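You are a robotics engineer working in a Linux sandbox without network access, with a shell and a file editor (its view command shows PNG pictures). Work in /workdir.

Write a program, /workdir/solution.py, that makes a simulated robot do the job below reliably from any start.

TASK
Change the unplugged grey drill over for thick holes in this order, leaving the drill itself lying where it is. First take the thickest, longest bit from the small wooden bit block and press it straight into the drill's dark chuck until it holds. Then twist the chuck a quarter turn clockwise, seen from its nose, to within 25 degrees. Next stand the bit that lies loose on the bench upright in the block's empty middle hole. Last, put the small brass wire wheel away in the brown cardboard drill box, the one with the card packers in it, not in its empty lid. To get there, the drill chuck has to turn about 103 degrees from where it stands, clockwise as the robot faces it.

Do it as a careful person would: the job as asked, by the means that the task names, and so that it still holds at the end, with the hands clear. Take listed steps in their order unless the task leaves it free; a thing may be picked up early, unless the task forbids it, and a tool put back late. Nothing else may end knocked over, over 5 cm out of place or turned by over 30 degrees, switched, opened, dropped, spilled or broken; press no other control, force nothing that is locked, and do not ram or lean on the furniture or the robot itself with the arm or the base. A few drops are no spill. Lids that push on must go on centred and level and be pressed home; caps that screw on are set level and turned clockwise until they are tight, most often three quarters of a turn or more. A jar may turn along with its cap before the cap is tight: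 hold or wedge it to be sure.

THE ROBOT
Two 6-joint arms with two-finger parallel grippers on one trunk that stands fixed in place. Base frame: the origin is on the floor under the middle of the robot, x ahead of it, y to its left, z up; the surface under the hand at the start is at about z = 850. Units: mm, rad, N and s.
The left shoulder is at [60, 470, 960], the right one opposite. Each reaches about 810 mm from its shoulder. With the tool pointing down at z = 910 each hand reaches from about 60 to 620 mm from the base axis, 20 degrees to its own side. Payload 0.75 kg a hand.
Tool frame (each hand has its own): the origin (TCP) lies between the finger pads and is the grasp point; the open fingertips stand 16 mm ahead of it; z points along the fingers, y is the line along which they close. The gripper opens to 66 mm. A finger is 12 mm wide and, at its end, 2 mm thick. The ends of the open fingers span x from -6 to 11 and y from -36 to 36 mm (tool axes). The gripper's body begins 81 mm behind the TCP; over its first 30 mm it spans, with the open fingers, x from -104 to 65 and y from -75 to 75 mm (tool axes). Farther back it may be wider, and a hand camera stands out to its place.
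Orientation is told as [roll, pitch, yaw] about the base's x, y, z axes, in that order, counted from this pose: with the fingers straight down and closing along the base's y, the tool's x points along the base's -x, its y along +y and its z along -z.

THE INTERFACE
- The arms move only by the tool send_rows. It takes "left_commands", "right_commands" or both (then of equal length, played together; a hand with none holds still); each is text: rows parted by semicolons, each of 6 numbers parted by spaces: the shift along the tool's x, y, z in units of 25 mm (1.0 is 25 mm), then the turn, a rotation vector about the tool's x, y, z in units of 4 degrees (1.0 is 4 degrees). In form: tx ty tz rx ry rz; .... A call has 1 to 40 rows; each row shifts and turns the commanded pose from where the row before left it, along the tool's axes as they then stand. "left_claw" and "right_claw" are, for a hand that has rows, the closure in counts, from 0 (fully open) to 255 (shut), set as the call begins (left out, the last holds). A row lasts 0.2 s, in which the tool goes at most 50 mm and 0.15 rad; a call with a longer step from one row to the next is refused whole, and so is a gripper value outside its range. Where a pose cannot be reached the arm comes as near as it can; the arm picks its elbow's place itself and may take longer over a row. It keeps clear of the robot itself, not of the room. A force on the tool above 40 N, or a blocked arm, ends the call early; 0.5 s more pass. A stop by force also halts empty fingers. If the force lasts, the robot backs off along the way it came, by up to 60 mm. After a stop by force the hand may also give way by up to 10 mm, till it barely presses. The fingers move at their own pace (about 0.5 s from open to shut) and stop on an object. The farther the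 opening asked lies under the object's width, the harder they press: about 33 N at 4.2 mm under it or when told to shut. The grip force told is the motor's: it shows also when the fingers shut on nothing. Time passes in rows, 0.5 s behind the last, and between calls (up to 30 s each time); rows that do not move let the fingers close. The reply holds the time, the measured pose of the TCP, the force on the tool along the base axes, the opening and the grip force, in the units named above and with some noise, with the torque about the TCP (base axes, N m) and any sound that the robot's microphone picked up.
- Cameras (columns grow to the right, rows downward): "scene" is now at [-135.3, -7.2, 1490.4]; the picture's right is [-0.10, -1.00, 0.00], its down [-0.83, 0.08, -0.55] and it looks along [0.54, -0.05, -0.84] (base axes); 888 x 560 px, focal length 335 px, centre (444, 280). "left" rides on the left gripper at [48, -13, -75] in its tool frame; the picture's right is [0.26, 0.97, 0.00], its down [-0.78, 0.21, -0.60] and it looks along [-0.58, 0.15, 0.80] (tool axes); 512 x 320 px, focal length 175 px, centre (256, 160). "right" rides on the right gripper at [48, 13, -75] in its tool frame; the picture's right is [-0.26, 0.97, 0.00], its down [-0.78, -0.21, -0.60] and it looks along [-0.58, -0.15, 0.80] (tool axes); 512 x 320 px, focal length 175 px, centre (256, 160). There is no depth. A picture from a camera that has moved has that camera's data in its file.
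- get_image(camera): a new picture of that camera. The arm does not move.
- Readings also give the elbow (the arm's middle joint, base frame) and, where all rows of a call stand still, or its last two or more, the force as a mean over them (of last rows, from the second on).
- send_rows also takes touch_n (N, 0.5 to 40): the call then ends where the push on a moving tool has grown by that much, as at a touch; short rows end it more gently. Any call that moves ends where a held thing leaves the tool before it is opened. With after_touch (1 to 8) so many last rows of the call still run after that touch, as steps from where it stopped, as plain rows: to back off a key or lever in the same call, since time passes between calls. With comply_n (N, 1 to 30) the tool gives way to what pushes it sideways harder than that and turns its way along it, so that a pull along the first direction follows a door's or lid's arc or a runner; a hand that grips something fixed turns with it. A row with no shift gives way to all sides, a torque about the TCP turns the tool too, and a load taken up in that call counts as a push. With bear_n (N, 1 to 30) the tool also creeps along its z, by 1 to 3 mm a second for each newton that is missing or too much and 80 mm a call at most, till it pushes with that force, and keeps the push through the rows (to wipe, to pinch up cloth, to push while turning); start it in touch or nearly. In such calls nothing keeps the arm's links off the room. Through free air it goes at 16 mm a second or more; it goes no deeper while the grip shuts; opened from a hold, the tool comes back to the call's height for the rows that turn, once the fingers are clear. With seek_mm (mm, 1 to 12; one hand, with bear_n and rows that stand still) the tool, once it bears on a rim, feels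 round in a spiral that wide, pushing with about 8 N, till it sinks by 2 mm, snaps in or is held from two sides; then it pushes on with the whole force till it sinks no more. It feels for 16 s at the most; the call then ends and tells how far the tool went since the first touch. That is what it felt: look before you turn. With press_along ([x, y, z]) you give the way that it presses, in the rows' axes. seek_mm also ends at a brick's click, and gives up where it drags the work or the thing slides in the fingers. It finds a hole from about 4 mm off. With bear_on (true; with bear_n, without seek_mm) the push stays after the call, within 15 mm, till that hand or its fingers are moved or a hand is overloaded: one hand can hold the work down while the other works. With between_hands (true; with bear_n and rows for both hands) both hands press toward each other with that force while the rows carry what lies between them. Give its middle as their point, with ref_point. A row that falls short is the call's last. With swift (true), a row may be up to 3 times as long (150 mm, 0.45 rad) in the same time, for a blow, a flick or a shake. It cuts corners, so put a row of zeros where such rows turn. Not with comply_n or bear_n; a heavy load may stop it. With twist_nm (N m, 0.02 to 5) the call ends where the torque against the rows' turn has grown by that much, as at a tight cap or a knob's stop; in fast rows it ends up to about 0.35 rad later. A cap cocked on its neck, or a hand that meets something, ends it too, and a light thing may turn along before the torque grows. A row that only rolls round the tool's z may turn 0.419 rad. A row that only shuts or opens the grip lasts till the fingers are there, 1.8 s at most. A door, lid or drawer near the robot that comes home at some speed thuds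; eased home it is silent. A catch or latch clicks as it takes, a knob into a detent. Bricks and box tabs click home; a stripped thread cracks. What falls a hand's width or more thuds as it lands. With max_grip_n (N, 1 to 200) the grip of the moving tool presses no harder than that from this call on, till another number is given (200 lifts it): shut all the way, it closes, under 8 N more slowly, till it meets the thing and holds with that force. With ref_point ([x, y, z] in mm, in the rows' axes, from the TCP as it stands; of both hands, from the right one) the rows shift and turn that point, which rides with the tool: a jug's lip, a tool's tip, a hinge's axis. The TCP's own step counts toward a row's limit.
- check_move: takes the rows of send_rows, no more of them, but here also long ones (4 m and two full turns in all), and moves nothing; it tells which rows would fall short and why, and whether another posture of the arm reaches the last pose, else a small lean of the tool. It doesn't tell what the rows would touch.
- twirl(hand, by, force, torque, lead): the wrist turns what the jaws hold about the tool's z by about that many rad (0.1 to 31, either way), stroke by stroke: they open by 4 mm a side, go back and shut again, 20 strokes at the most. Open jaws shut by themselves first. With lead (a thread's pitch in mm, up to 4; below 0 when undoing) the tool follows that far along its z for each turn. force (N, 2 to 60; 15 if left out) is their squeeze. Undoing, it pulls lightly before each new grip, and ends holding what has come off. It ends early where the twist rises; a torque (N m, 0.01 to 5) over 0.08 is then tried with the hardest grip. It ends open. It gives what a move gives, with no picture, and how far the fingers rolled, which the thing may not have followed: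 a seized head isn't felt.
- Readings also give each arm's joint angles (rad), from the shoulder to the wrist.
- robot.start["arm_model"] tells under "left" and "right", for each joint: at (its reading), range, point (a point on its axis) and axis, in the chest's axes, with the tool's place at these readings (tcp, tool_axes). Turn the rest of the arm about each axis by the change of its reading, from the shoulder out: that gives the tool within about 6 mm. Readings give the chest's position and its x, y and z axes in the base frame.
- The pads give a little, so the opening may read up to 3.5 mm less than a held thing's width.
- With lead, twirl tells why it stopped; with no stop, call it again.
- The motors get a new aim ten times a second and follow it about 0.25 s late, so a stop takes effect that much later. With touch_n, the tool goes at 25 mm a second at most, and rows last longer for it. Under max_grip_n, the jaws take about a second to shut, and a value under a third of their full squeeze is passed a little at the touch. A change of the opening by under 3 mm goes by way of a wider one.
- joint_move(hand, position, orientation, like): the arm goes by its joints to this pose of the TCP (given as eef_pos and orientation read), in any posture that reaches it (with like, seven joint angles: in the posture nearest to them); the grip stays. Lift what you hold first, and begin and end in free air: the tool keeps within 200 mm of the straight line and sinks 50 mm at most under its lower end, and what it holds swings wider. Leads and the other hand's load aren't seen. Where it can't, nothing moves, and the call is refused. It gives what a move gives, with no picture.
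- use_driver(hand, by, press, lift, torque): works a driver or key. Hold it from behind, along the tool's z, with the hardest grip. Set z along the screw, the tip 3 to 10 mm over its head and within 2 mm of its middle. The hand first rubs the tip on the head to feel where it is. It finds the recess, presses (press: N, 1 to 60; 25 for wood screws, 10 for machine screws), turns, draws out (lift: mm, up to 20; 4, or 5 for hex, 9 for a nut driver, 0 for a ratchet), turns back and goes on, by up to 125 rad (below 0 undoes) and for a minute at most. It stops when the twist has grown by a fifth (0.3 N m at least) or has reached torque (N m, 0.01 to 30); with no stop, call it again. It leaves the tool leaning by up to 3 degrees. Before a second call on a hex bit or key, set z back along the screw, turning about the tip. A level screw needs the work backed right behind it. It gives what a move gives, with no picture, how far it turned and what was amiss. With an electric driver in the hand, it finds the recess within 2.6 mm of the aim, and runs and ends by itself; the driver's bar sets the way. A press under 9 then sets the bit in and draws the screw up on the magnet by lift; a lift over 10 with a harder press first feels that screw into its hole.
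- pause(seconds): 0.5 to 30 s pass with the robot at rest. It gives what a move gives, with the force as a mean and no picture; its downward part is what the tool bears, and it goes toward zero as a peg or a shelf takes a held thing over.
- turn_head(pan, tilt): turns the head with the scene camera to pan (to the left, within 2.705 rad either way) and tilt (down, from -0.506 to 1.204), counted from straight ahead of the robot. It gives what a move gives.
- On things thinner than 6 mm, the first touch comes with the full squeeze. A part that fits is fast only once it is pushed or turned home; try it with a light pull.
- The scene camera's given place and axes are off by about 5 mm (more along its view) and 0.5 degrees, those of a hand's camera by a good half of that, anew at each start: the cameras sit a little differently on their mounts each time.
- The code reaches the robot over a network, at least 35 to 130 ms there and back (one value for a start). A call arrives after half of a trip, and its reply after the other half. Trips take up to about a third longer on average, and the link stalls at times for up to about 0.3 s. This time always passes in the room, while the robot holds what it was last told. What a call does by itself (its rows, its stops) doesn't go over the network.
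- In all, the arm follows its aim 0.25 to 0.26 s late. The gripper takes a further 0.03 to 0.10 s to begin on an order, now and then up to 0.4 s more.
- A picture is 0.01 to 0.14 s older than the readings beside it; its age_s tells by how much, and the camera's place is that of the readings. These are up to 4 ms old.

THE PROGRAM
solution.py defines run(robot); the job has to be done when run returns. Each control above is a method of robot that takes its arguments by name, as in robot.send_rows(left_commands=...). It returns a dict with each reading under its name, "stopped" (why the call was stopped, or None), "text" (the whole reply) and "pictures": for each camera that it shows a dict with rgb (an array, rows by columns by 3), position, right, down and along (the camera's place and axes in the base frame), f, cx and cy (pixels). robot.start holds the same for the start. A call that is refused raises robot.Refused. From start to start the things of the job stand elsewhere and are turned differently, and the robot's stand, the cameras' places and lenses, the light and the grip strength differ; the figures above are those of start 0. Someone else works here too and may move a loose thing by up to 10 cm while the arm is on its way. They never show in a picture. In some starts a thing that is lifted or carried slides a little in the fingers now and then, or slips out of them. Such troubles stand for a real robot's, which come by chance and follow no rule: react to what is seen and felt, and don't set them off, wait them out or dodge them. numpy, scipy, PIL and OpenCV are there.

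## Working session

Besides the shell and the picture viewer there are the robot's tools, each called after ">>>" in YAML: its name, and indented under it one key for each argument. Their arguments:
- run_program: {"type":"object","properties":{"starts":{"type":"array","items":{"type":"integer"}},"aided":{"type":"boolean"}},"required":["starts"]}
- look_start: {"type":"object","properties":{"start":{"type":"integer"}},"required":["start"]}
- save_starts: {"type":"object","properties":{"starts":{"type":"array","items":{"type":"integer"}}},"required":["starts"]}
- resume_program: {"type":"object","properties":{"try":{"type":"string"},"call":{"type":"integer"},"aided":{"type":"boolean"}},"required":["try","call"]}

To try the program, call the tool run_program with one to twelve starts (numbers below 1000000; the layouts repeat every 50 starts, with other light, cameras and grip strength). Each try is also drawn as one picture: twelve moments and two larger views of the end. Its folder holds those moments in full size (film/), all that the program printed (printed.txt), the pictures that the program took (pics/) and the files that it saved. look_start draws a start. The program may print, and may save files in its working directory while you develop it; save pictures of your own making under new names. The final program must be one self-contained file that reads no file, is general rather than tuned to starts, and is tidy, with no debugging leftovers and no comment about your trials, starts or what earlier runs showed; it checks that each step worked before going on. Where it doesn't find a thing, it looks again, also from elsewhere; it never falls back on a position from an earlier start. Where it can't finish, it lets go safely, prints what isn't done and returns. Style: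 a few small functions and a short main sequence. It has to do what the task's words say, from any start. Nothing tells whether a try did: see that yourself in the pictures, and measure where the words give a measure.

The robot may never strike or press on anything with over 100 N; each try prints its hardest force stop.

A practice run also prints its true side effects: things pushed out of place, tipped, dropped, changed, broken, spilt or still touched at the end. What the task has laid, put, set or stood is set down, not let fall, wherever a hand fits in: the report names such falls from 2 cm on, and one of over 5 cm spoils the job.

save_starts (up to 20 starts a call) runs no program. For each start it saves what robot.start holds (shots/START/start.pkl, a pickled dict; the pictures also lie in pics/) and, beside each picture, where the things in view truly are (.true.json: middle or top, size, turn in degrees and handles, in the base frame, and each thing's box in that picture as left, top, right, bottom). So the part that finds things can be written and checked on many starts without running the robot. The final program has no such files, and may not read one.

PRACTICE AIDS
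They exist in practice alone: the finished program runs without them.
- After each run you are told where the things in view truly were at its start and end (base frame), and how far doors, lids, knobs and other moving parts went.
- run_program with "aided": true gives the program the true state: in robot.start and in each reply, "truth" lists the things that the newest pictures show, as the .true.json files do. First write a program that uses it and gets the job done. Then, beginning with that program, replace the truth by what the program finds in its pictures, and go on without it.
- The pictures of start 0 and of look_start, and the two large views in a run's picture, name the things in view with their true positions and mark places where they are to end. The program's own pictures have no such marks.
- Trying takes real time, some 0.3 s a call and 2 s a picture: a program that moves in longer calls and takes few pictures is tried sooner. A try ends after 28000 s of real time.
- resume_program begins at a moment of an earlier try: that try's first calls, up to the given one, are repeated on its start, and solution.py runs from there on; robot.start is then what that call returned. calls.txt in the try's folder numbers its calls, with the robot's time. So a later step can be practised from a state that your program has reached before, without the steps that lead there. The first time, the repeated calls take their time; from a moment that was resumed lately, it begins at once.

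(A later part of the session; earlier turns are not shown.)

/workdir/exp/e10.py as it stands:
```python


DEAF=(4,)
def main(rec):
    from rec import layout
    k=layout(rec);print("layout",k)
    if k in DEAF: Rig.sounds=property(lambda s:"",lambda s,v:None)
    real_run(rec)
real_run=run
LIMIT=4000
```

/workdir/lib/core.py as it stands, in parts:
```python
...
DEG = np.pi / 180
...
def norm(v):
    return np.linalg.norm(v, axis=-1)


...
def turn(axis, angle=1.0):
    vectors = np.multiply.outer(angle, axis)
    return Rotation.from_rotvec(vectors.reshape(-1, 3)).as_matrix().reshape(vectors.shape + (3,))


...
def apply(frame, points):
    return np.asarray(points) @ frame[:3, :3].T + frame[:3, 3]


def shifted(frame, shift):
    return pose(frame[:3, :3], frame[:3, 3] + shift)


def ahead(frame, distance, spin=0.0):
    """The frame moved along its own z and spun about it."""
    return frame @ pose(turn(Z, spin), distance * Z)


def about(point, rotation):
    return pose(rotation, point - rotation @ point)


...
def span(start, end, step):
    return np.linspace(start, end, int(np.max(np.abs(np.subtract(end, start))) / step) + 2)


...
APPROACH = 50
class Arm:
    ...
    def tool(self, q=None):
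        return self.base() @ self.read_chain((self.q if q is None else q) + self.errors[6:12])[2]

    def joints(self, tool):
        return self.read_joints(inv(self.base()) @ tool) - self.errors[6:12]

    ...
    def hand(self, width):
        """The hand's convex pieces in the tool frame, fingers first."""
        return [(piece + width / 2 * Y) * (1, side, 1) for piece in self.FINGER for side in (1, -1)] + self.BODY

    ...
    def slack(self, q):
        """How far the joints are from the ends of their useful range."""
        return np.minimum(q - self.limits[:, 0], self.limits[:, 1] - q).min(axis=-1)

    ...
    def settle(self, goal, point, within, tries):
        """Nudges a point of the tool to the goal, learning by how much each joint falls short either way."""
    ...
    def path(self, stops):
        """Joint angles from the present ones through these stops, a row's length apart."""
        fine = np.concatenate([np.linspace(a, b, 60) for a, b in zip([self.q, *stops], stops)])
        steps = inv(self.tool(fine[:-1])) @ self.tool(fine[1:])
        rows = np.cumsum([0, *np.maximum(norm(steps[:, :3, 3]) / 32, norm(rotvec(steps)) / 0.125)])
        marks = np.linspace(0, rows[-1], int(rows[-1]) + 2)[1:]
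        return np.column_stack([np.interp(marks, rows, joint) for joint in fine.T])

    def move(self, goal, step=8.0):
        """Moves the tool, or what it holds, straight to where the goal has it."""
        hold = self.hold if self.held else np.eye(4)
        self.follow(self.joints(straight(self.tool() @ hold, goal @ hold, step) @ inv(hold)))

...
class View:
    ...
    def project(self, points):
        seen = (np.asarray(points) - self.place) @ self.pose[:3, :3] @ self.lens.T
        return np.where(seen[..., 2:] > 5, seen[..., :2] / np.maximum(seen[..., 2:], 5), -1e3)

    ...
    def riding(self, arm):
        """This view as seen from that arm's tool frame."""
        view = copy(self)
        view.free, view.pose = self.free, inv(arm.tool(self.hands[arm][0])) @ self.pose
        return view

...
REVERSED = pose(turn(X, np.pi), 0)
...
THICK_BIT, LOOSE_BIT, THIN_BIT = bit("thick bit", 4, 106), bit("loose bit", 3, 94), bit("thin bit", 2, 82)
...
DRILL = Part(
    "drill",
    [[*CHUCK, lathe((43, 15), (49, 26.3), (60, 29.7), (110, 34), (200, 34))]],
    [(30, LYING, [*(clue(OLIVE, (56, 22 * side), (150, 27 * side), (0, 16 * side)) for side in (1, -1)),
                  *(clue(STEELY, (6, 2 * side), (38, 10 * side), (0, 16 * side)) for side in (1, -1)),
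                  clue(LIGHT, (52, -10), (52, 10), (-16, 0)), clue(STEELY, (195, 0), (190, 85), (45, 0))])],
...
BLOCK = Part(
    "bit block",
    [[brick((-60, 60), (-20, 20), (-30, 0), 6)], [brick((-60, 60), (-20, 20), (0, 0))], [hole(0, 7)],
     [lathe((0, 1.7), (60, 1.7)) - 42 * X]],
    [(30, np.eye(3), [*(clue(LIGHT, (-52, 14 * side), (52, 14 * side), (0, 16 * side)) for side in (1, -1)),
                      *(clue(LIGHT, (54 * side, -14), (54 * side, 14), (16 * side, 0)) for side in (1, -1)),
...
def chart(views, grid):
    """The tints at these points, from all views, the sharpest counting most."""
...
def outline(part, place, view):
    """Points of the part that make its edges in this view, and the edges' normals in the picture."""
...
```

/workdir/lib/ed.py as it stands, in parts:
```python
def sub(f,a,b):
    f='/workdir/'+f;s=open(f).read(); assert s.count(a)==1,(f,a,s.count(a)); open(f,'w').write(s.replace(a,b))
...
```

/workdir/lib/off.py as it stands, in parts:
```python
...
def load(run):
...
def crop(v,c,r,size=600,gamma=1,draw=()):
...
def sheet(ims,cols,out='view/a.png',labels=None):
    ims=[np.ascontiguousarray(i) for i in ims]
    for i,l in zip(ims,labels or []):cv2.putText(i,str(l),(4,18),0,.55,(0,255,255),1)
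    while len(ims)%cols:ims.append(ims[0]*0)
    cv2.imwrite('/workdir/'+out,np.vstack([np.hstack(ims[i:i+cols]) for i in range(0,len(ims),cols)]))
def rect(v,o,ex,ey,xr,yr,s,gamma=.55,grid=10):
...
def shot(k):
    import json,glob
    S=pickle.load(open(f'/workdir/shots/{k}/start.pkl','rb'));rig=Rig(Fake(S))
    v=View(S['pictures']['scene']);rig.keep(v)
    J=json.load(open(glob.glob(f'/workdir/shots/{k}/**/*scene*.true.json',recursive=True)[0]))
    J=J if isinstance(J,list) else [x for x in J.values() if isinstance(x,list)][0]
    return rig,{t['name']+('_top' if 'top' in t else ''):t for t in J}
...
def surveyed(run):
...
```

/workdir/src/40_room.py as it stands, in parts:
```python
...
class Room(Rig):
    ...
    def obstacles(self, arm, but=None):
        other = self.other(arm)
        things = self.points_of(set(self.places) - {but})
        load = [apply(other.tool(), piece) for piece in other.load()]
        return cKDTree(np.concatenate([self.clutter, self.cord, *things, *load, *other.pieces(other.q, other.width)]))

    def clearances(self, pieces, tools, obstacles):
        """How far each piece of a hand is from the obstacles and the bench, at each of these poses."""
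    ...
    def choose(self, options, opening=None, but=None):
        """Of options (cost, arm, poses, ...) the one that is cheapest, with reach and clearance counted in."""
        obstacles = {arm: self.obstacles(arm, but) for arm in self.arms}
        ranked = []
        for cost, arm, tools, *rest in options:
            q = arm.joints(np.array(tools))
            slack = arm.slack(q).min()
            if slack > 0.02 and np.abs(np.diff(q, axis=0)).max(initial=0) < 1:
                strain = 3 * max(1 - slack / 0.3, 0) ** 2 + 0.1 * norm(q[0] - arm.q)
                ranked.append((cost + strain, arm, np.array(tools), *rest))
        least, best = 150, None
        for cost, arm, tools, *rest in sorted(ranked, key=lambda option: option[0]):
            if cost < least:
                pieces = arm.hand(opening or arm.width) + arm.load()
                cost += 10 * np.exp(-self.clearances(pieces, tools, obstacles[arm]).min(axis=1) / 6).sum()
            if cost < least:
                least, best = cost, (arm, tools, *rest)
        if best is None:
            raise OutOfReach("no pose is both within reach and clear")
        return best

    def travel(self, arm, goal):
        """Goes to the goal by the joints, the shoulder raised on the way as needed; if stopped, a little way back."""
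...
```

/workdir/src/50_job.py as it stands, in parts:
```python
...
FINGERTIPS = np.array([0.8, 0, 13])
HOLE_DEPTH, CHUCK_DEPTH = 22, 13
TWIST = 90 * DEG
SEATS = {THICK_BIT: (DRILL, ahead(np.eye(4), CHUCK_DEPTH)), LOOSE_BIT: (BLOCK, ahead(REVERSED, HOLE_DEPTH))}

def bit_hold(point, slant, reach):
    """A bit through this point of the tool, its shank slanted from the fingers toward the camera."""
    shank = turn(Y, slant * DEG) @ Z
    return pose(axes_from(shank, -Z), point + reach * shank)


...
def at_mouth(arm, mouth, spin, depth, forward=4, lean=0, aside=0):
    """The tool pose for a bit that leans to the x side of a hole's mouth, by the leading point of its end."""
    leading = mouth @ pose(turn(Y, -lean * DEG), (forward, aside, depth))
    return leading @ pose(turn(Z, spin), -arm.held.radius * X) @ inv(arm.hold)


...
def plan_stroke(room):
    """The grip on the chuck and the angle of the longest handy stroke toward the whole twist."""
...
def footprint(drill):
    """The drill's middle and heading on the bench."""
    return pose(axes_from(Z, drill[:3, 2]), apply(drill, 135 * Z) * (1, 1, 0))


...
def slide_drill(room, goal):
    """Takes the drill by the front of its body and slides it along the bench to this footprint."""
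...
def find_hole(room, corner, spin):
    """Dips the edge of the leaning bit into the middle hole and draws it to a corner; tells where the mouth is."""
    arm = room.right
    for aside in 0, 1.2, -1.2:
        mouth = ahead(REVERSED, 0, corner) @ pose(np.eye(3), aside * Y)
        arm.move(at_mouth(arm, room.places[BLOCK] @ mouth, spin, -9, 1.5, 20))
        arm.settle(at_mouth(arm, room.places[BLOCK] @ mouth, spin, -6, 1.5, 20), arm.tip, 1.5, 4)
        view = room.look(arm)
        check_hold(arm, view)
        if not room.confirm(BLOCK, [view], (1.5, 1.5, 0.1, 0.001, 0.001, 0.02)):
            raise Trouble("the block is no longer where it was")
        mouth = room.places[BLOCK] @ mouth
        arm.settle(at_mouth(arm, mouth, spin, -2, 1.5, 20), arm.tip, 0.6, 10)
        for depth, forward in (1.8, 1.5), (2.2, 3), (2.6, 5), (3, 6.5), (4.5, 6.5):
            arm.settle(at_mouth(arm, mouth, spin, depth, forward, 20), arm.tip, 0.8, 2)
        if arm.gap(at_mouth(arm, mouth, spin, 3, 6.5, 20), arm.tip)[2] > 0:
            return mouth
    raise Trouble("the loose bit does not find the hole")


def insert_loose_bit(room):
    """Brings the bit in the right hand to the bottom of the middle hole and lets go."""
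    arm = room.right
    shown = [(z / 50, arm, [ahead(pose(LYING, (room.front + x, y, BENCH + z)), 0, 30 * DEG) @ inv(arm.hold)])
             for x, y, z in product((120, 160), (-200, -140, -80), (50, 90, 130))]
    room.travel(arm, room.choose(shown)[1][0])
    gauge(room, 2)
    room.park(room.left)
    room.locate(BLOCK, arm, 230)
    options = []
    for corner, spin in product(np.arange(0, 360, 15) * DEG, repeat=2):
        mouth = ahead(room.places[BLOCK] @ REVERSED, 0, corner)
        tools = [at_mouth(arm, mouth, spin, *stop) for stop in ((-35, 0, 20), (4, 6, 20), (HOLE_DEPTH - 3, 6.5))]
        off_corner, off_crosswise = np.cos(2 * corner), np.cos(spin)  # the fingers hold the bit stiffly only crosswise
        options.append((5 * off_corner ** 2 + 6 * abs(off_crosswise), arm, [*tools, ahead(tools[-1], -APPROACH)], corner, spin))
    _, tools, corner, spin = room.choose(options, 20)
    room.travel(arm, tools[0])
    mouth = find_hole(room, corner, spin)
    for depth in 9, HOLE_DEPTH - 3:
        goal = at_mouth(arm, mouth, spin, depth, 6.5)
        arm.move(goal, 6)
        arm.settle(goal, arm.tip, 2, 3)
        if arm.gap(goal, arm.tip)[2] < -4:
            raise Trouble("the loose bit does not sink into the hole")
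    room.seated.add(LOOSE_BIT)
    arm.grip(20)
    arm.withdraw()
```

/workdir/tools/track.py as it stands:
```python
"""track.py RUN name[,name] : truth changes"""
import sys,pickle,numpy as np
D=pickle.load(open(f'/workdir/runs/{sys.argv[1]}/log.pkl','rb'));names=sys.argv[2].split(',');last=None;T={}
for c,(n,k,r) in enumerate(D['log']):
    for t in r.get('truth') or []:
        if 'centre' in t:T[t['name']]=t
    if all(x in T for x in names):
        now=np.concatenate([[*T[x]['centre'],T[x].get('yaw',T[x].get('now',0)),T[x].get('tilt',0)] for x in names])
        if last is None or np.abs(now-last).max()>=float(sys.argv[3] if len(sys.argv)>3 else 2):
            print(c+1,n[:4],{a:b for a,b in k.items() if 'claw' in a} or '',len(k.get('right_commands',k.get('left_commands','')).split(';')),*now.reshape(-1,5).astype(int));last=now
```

```bash
cd /workdir && cat > /tmp/a.py <<'E'
import sys;sys.path.insert(0,'/workdir/lib')
from off import *
ims=[];L=[]
R,D=load('032_start148');F=D['extra']['fits']
for i,j,b in ((56,0,None),(56,1,None),(62,0,61),(68,0,67)):
    f=F[i];v=R.views[f['ids'][j]];v.pose=f['poses'][j]
    dr=[(apply(f['result'],outline(BLOCK,f['result'],v)[0]),(0,255,0))]
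    if b:
        w=v.riding(R.right);w.pose=F[b]['poses'][0];dr.append((w.project(apply(F[b]['result'],outline(LOOSE_BIT,F[b]['result'],w)[0])),(0,0,255)))
    ims.append(crop(v,f['result'][:3,3],150 if not b else 70,460,.7,dr));L.append(i)
for b in 57,63:
    v=R.views[F[b]['ids'][0]];w=v.riding(R.right);w.pose=F[b]['poses'][0]
    ims.append(crop(v,w.project(F[b]['result'][:3,3]),40,460,.7,[(w.project(apply(F[b][k],outline(LOOSE_BIT,F[b][k],w)[0])),c) for k,c in(('result',(0,0,255)),('guess',(0,255,0)))]));L.append(b)
sheet(ims,3,labels=L)
E
python3 /tmp/a.py
```

```text
(no output)
```

View /workdir/view/a.png

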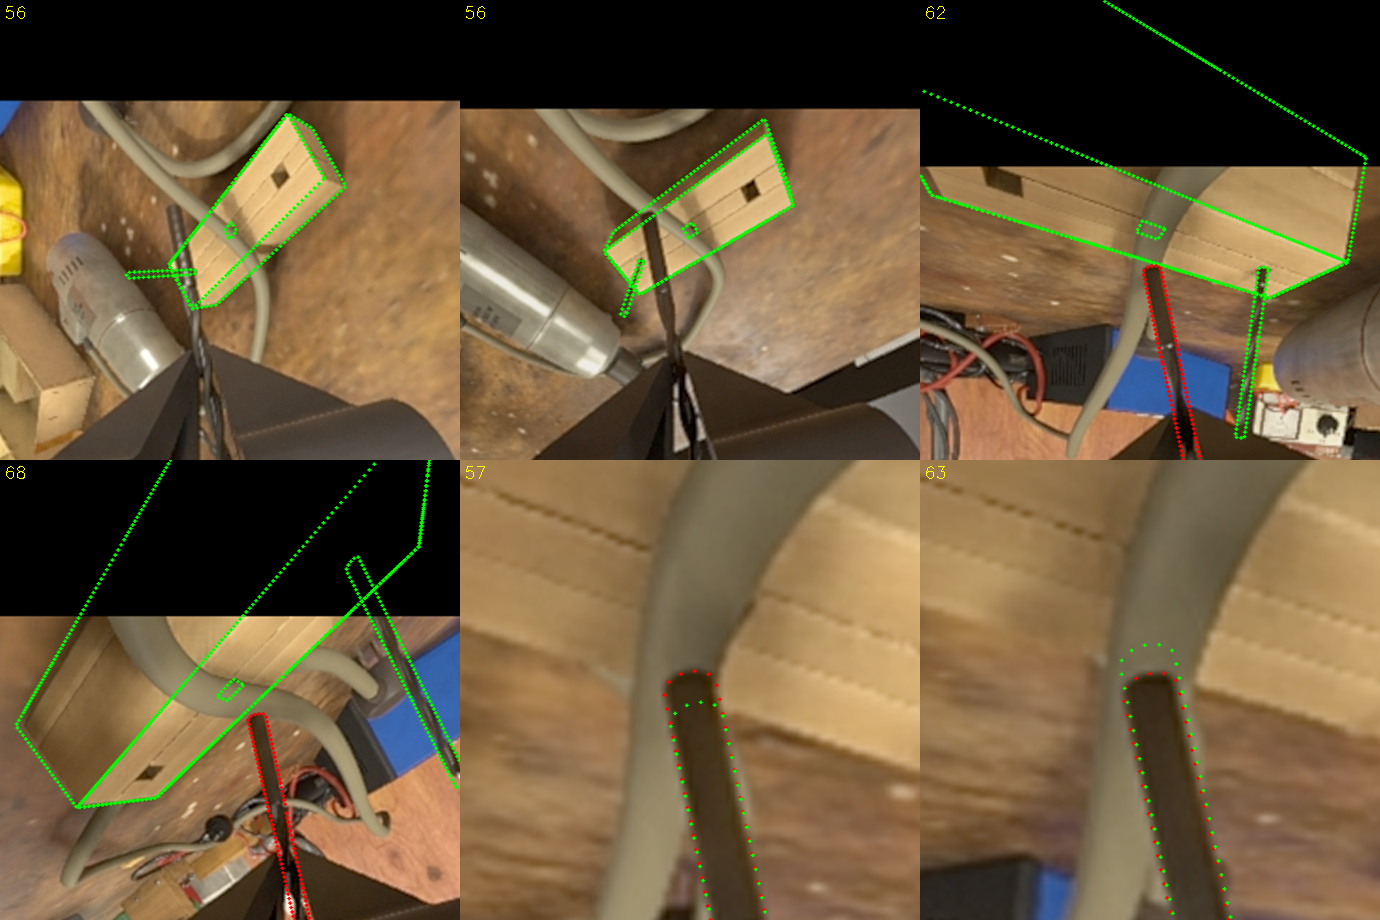

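```bash
cd /workdir && cat > /tmp/a.py <<'E'
import sys;sys.path.insert(0,'/workdir/lib')
from off import *
ims=[];L=[];S=[]
for k in range(50):
    R,T=shot(k)
    if 'drill bit block' not in T:print('no block',k);continue
    b=np.array(T['drill bit block']['centre']);d=b-T['electric drill']['centre']
    if T['electric drill']['yaw']>-12 and d[1]>-260:S.append((-d[1],k,R.views[0],b))
for _,k,v,b in sorted(S,key=lambda s:s[0]):
    ims.append(crop(v,b+15*Z,110,270,.7));L.append(k)
sheet(ims,5,labels=L)
E
python3 /tmp/a.py
```

```text
Traceback (most recent call last):
  File "/tmp/a.py", line 7, in <module>
    b=np.array(T['drill bit block']['centre']);d=b-T['electric drill']['centre']
                                                   ~^^^^^^^^^^^^^^^^^^
KeyError: 'electric drill'
```

View /workdir/view/a.png

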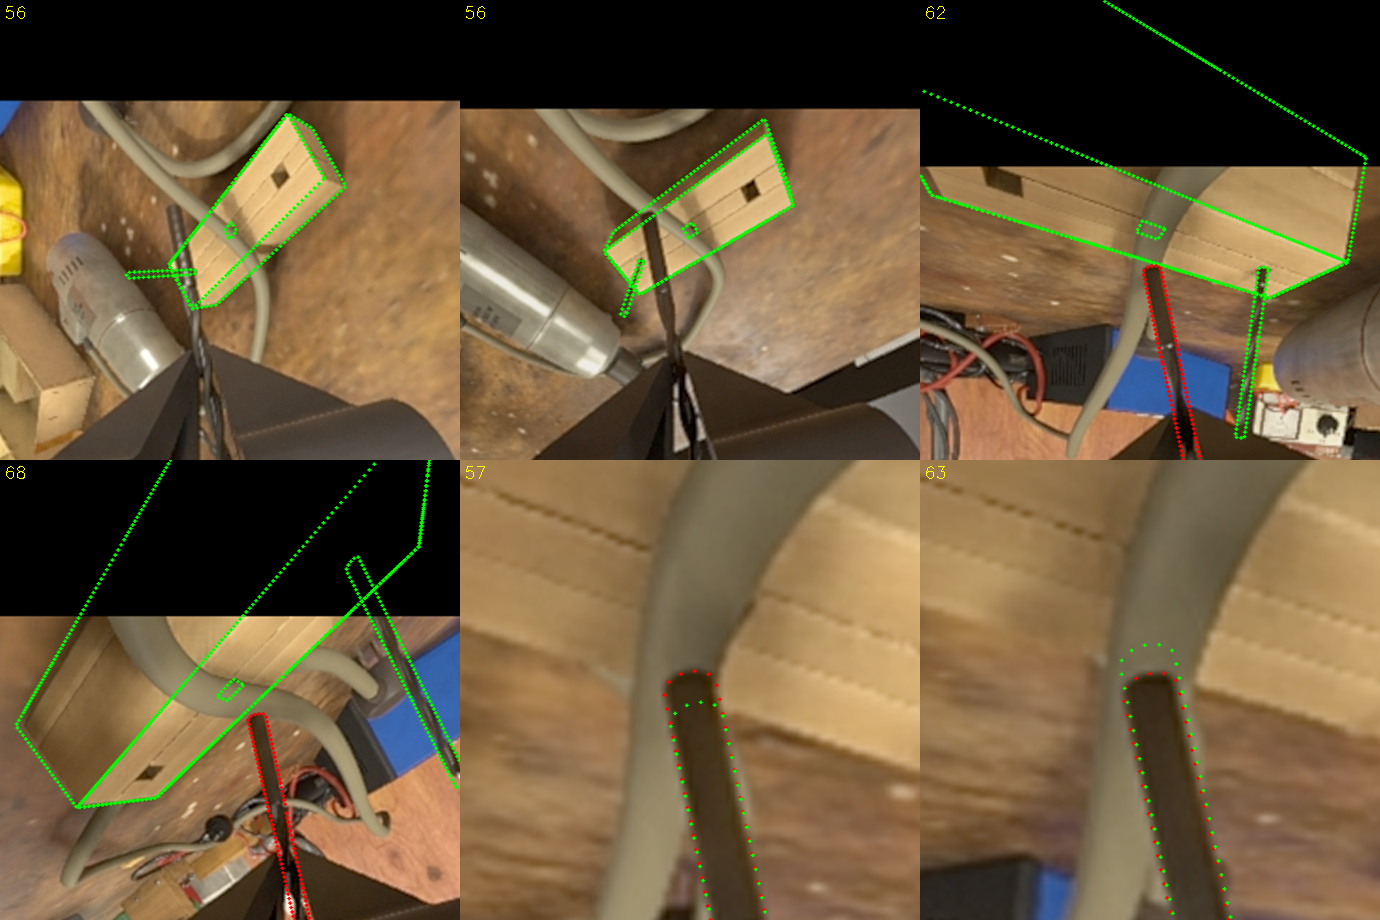

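```bash
cd /workdir && cat > /tmp/a.py <<'E'
import sys;sys.path.insert(0,'/workdir/lib')
from off import *
ims=[];L=[];S=[];LL=pickle.load(open('lib/layouts.pkl','rb'))
B=(0,7,10,15,16,19,22,24,28,32,38,40,44,45,47)
for k in range(50):
    R,T=shot(k);T={**T,**LL[k]}
    if 'drill bit block' not in T:print('no block',k);continue
    b=np.array(T['drill bit block']['centre']);d=b-T['drill chuck']['centre']
    if k not in B:S.append((-d[1],k,R.views[0],b))
for d,k,v,b in sorted(S,key=lambda s:s[0])[:12]:
    ims.append(crop(v,b+15*Z,110,270,.7));L.append('%d %d'%(k,d))
R,D=load('032_start148');F=D['extra']['fits']
f=[f for f in F if f['part']=='bit block'][1]
for i in f['ids']:ims.append(crop(R.views[i],f['result'][:3,3],130,270,.7));L.append('148 v%d'%i)
sheet(ims,5,labels=L)
E
python3 /tmp/a.py; python3 tools/track.py 032_start148 "grey drill cord,drill bit block" 3 | head -20
```

```text
1 send  13 [ 590 -215  897    0    0] [ 477 -156  865 -105    0]
252 join  1 [ 591 -216  892    0    0] [ 477 -156  865 -105    0]
290 join  1 [ 591 -219  891    0    0] [ 478 -157  865 -105    0]
336 join  1 [ 590 -216  892    0    0] [ 479 -150  865 -105    0]
354 join  1 [ 591 -214  889    0    0] [ 479 -151  865 -105    0]
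358 join  1 [ 590 -214  892    0    0] [ 479 -149  865 -105    0]
399 join  1 [ 589 -215  889    0    0] [ 479 -149  865 -105    0]
412 join  1 [ 588 -219  892    0    0] [ 479 -153  865 -105    0]
508 send  3 [ 589 -220  893    0    0] [ 475 -153  865 -105    0]
541 join  1 [ 589 -218  893    0    0] [ 475 -150  865 -105    0]
```

View /workdir/view/a.png

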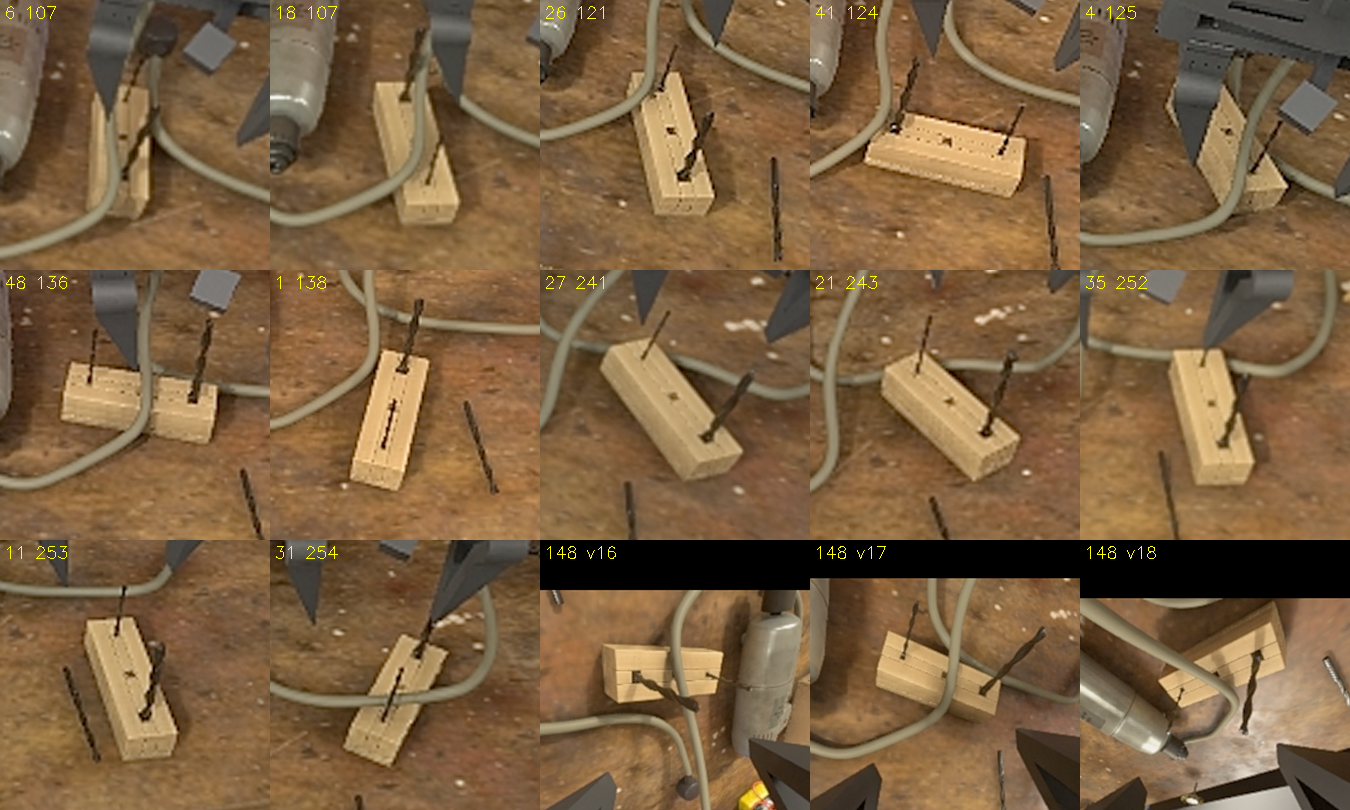

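```bash
cd /workdir && sed -i 's/\[:12\]:/[12:]:/; /^R,D=load/d; /^f=\[f/d; /^for i in f/d; s/110,270/110,220/; s/sheet(ims,5/sheet(ims,6/' /tmp/a.py && python3 /tmp/a.py
```

```text
(no output)
```

View /workdir/view/a.png

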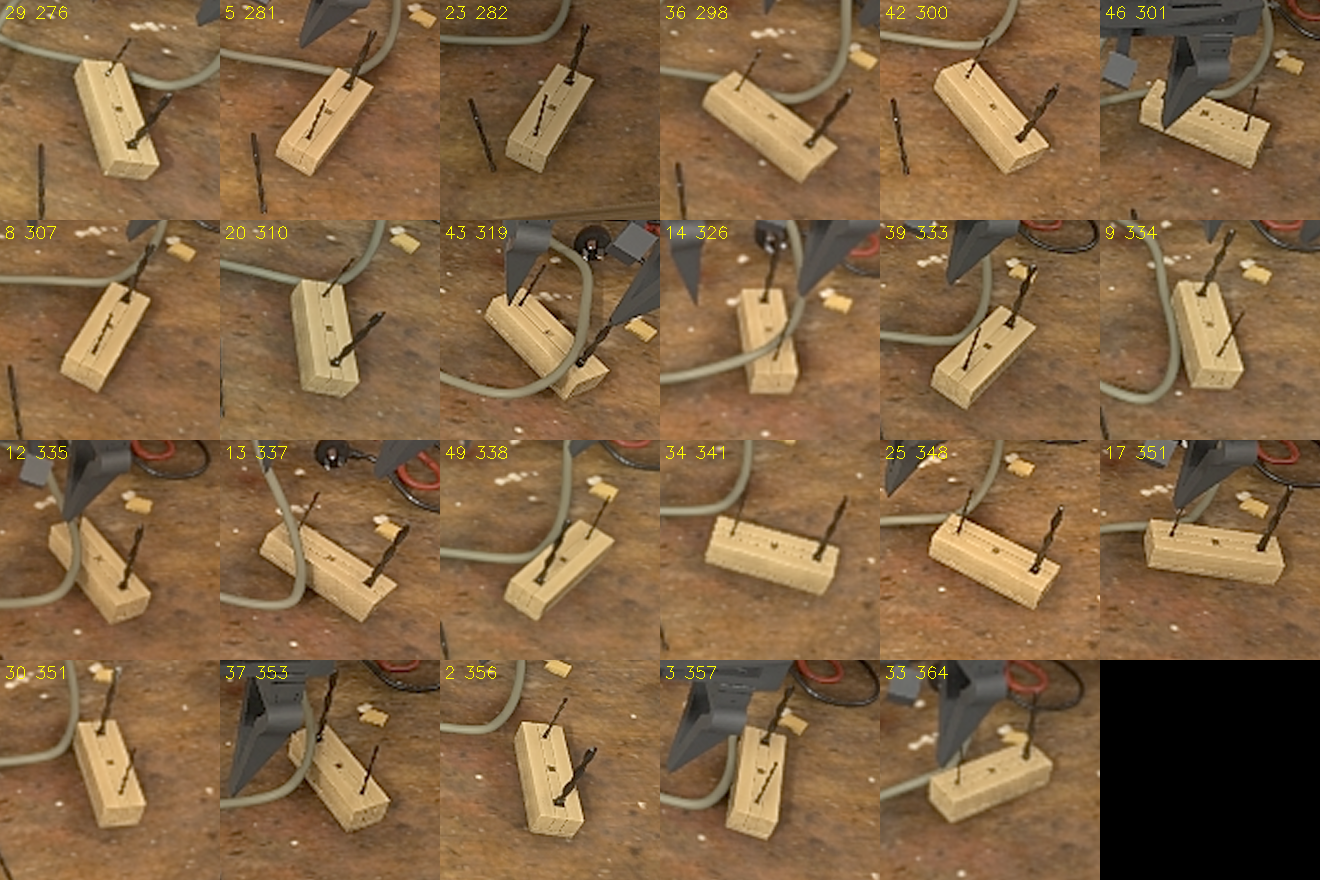

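```bash
cd /workdir && cat > /tmp/a.py <<'E'
import sys;sys.path.insert(0,'/workdir/lib')
from off import *
ims=[];L=[]
for run in ('032_start148','032_start104','027_start68','032_start135','027_start91'):
    R,D=load(run);F=D['extra']['fits'];c=D['extra']['cord']
    fb=[f for f in F if f['part']=='bit block'];b=fb[1]['result'];p=apply(inv(b),c)
    p=p[(np.abs(p[:,:2]).max(1)<60)&(p[:,2]>0)]
    im=np.zeros((300,300,3),np.uint8)
    for q in p[np.argsort(-p[:,2])]:cv2.circle(im,(int(150+2.5*q[0]),int(150+2.5*q[1])),4,(0,int(max(0,255-4*q[2])),int(min(255,4*q[2]))),-1)
    cv2.rectangle(im,(0,100),(299,200),(255,255,255));cv2.circle(im,(150,150),8,(255,255,255))
    n=p[norm(p[:,:2])<9];print(run,len(n),n[:,2].min(initial=99),n[:,2].max(initial=0))
    ims.append(im);L.append(run)
    f=fb[2]
    for h,i,ps in zip((6,6),f['ids'],f['poses']):
        v=R.views[i];v.pose=ps
        ims.append(rect(v,apply(b,h*Z),b[:3,0],b[:3,1],(-60,60),(-60,60),2.5,.8,grid=60))
    g=apply(b,np.stack(np.meshgrid(np.arange(-60,60,.4),np.arange(-60,60,.4),6),-1)[:,:,0])
    t=chart([R.views[i] for i in f['ids']],g)
    ims.append(np.uint8(np.clip(t[...,:3]*100,0,255)));print(t[145:155,145:155].mean((0,1)),t[145:155,245:255].mean((0,1)));L+=['','','']
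sheet(ims,4,labels=L)
E
python3 /tmp/a.py
```

```text
032_start148 12 14.536074505441547 24.547326171421105
[1.85 0.54 1.26 0.2 ] [ 0.93 -0.19  0.68  1.29]
032_start104 5 24.881250963814296 34.88120426995897
[1.25 1.05 0.44 1.08] [ 1.15 -0.33  1.2   0.82]
027_start68 23 9.86553332916742 24.889147246950643
[ 1.19 -0.11  0.69  1.4 ] [1.79 0.73 1.33 0.15]
032_start135 0 99.0 0.0
[1.55 0.81 0.69 1.15] [1.35 0.39 0.68 0.81]
027_start91 0 99.0 0.0
[0.98 0.2  0.46 1.58] [ 0.67 -0.9   0.59  1.07]
```

View /workdir/view/a.png

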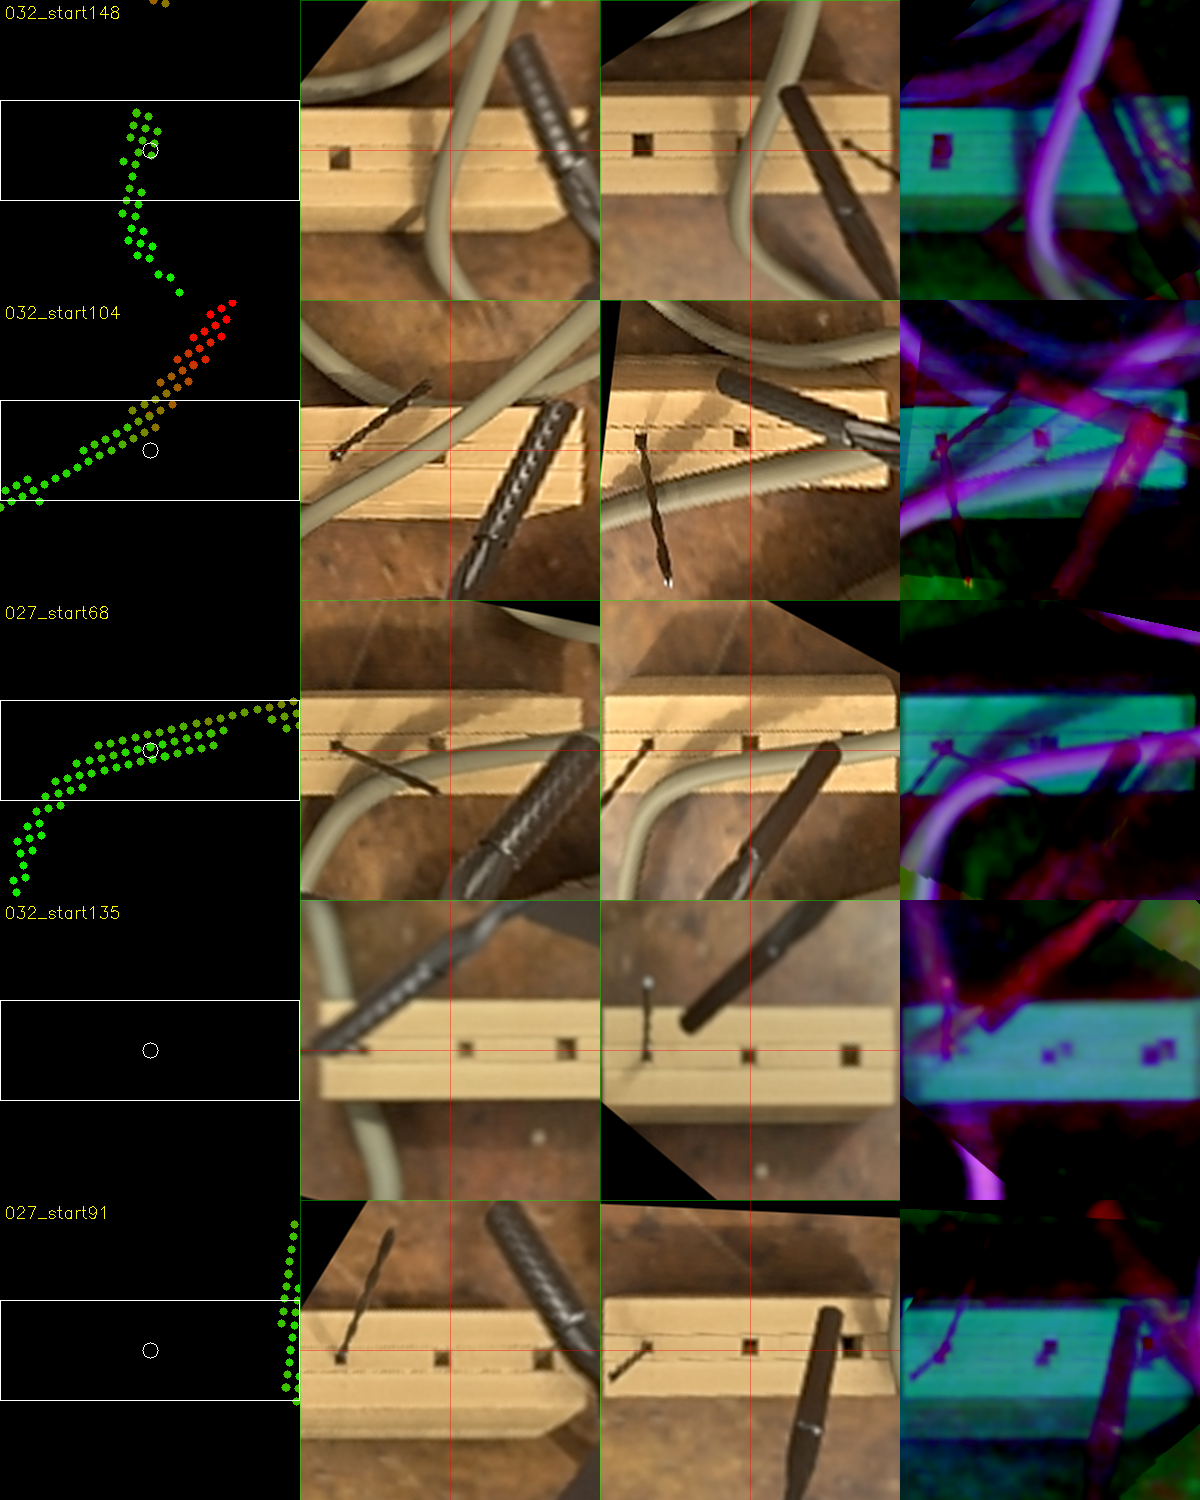

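```bash
cd /workdir && cat > /tmp/e.py <<'E'
import sys;sys.path.insert(0,'/workdir/lib')
from ed import *
sub('src/50_job.py','''        arm.move(at_mouth(arm, room.places[BLOCK] @ mouth, spin, -9, 1.5, 20))
        arm.settle(at_mouth(arm, room.places[BLOCK] @ mouth, spin, -6, 1.5, 20), arm.tip, 1.5, 4)
''','''        arm.move(shifted(arm.tool(), 6 * Z))
        arm.move(at_mouth(arm, room.places[BLOCK] @ mouth, spin, -9, RUN_UP, 20))
        arm.settle(at_mouth(arm, room.places[BLOCK] @ mouth, spin, -6, RUN_UP, 20), arm.tip, 1.5, 4)
''')
sub('src/50_job.py','''        arm.settle(at_mouth(arm, mouth, spin, -2, 1.5, 20), arm.tip, 0.6, 10)
''','''        arm.settle(at_mouth(arm, mouth, spin, -5, 5, 20), arm.tip, 1.5, 2)
        arm.settle(at_mouth(arm, mouth, spin, -2, 1.5, 20), arm.tip, 0.6, 10)
''')
sub('src/50_job.py','HOLE_DEPTH, CHUCK_DEPTH = 22, 13\n','HOLE_DEPTH, CHUCK_DEPTH = 22, 13\nRUN_UP = 18  # the loose bit comes down this far beside its hole, so as to brush aside a cord that lies over it\n')
sub('src/50_job.py','''    options = []
    for corner, spin in product(np.arange(0, 360, 15) * DEG, repeat=2):
        mouth = ahead(room.places[BLOCK] @ REVERSED, 0, corner)
        tools = [at_mouth(arm, mouth, spin, *stop) for stop in ((-35, 0, 20), (4, 6, 20), (HOLE_DEPTH - 3, 6.5))]
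        off_corner, off_crosswise = np.cos(2 * corner), np.cos(spin)  # the fingers hold the bit stiffly only crosswise
        options.append((5 * off_corner ** 2 + 6 * abs(off_crosswise), arm, [*tools, ahead(tools[-1], -APPROACH)], corner, spin))
    _, tools, corner, spin = room.choose(options, 20)
    room.travel(arm, tools[0])
''','''    _, tools, corner, spin = room.choose(ways_into_hole(room), 20)
    room.travel(arm, tools[0])
''')
sub('src/50_job.py','''def insert_loose_bit(''','''def ways_into_hole(room):
    """The bit should lean to a corner of the hole, away from the cord, and the way that the fingers hold it stiffly."""
    arm, cord = room.right, cKDTree(room.cord)
    for corner, spin in product(np.arange(0, 360, 15) * DEG, repeat=2):
        mouth = ahead(room.places[BLOCK] @ REVERSED, 0, corner)
        tools = [at_mouth(arm, mouth, spin, *stop) for stop in ((-35, RUN_UP, 20), (4, 6, 20), (HOLE_DEPTH - 3, 6.5))]
        leeway = cord.query(apply(mouth, span((RUN_UP, 0, -10), (RUN_UP, 0, -40), 5)))[0].min()
        cost = 5 * np.cos(2 * corner) ** 2 + 20 * np.exp(-leeway / 5) + 6 * abs(np.cos(spin))
        yield cost, arm, [*tools, ahead(tools[-1], -APPROACH)], corner, spin


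def insert_loose_bit(''')
sub('src/40_room.py','3 * max(1 - slack / 0.3, 0) ** 2','7 * max(1 - slack / 0.35, 0) ** 2')
sub('exp/e10.py','DEAF=(4,)','DEAF=()')
E
python3 /tmp/e.py; tools/build.sh exp/e10.py; cat > /tmp/a.py <<'E'
import sys;sys.path.insert(0,'/workdir/lib')
from off import *
class Stop(Exception):pass
for run in ('032_start148','032_start104','027_start68','032_start116','027_start91','032_start107','026_start40','026_start26','032_start135'):
    R,D=surveyed(run);R.home=R.places[DRILL];arm=R.right
    ch=R.choose
    def choose(o,op=None,but=None):
        r=ch(o,op,but);arm=r[0]
        print(run,sys._getframe(1).f_code.co_name[:6],np.minimum(R.clearances(arm.hand(op),r[1],R.obstacles(arm,but)).min(1),99).astype(int),'elb %.2f'%arm.joints(r[1])[:,2].min(),'sl %.2f'%arm.slack(arm.joints(r[1])).min(),*[np.round(x,2) for x in r[2:]]);raise Stop
    R.choose=choose
    def t(f):
        try:f()
        except Stop:pass
        except Trouble as e:print(run,e)
    t(lambda:plan_stroke(R))
    for a,dz in ((.4,15),(-.3,5),(0,35)):
        R.places[DRILL]=R.home@ahead(about(20*Z,turn(X,a)),dz)
        t(lambda:slide_drill(R,footprint(R.home@about(20*Z,turn(X,-a*.3)))))
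    R.places[DRILL]=R.home
    arm.held,arm.hold=LOOSE_BIT,bit_hold(FINGERTIPS,50,53)
    t(lambda:R.choose(ways_into_hole(R),20))
E
python3 /tmp/a.py
```

```text
032_start148 plan_s [ 7  1 22  2 23 49 38 99] elb 0.61 sl 0.31 [-5 18  1] 0.39
032_start148 slide_ [ 2  2 19 17 14  9 99 99] elb 0.66 sl 0.35 [10 18  1]
032_start148 slide_ [ 3  3 18 18 31 99 18 99] elb 0.78 sl 0.45 [15  5 -1]
032_start148 slide_ [ 2  2 19 15 33 99 30 99] elb 0.63 sl 0.33 [25  5 -1]
032_start148 <lambd [17  4 34 20 39 99 59 99] elb 1.49 sl 0.39 5.5 5.24
032_start104 plan_s [ 7  6 15 14 39 67 99 99] elb 0.58 sl 0.28 [-5 18  1] 0.52
032_start104 slide_ [ 3  3 19 16 19 99 20 99] elb 0.79 sl 0.42 [ 0 30 -1]
032_start104 slide_ [ 3  3 19 19 27 26 99 99] elb 0.63 sl 0.33 [ 0 30  1]
032_start104 slide_ [ 2  2 19 19 29 22 99 99] elb 0.58 sl 0.28 [10 18  1]
032_start104 <lambd [ 8  0 15  4 22 99 36 99] elb 0.66 sl 0.36 5.5 4.71
027_start68 plan_s [ 6  6 13 16 18 44 99 99] elb 0.64 sl 0.34 [-5 30  1] 0.39
027_start68 slide_ [ 3  3 19 19 32 99 22 99] elb 0.67 sl 0.36 [ 0 30 -1]
027_start68 slide_ [ 2  2 19 19 25 99 37 99] elb 0.70 sl 0.40 [10 18 -1]
027_start68 slide_ [ 2  2 19 19 30 29 99 99] elb 0.53 sl 0.23 [10 18  1]
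027_start68 <lambd [10  2 14  8 41 99 74 99] elb 1.11 sl 0.35 5.24 4.19
032_start116 plan_s [ 7  6 24 21 36 46 42 97] elb 0.56 sl 0.26 [ 0 30 -1] 0.52
032_start116 slide_ [ 3  3 19 19 43 35 40 99] elb 0.74 sl 0.36 [ 0 30  1]
032_start116 slide_ [ 3  3 18 18 27 85 99 99] elb 0.96 sl 0.53 [15  5  1]
032_start116 slide_ [ 3  3 19 19 40 37 20 99] elb 0.51 sl 0.21 [ 0 30  1]
032_start116 <lambd [26 26 28 45 38 99 34 99] elb 0.98 sl 0.52 5.5 1.31
027_start91 plan_s [ 6  7  6 26 36 47 29 99] elb 0.62 sl 0.32 [-10  18   1] 0.39
027_start91 slide_ [ 2  2 19 19 15 99 91 99] elb 0.59 sl 0.29 [-5 18 -1]
027_start91 slide_ [ 3  2 17 12 35 99 23 99] elb 0.65 sl 0.34 [-10  42  -1]
027_start91 slide_ [ 2  3 17 17 28 99 28 99] elb 0.61 sl 0.27 [-20  42  -1]
027_start91 <lambd [18 20 23 45 77 99 67 99] elb 1.28 sl 0.37 3.93 1.31
032_start107 plan_s [ 6  7 26 26 48 46 21 99] elb 0.62 sl 0.32 [ 5 18  1] 0.39
032_start107 slide_ [ 2  3 17 17 35 14 31 90] elb 1.23 sl 0.26 [25 42 -1]
032_start107 slide_ [ 3  3 19 17 20 27 25 99] elb 0.79 sl 0.40 [15 30  1]
032_start107 slide_ [ 3  2 12 17 16 25 27 49] elb 1.01 sl 0.45 [20 42 -1]
032_start107 <lambd [26 18 49 36 22 99 59 99] elb 1.07 sl 0.49 3.93 1.05
026_start40 plan_s [ 7  6 24 21 35 99 42 97] elb 0.72 sl 0.36 [ 0 30 -1] 0.52
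026_start40 slide_ [ 3  3 19 19 35 35 35 99] elb 0.83 sl 0.41 [ 0 30  1]
026_start40 slide_ [ 2  2 19 19 36 30 80 99] elb 0.67 sl 0.37 [ 5 18 -1]
026_start40 slide_ [ 3  3 19 19 29 37 27 99] elb 0.63 sl 0.32 [ 0 30  1]
026_start40 <lambd [26 18 41 36 34 99 59 99] elb 1.42 sl 0.39 3.93 1.05
026_start26 plan_s [ 6  6 13 14  8 44 49 99] elb 0.59 sl 0.29 [-5 30  1] 0.39
026_start26 slide_ [ 3  3 19 19 29 24 99 99] elb 0.64 sl 0.34 [ 0 30  1]
026_start26 slide_ [ 3  2 17 17 19 99 19 99] elb 0.64 sl 0.30 [ 5 42 -1]
026_start26 slide_ [ 3  3 19 19 14 99 17 99] elb 0.78 sl 0.40 [15 30 -1]
026_start26 <lambd [17 26 31 46 84 99 74 99] elb 1.15 sl 0.35 5.5 1.57
032_start135 plan_s [ 7  7 17 21 17 79 84 99] elb 0.62 sl 0.30 [10  5  1] 0.52
032_start135 slide_ [ 3  3 19 19 44 99 42 99] elb 0.65 sl 0.35 [ 0 30 -1]
032_start135 slide_ [ 3  3 18 18 47 99 99 99] elb 0.69 sl 0.39 [15  5 -1]
032_start135 slide_ [ 3  2 17 17 35 99 28 99] elb 0.76 sl 0.36 [ 5 42 -1]
032_start135 <lambd [26 26 77 46 85 99 75 99] elb 1.49 sl 0.44 5.5 1.57
```

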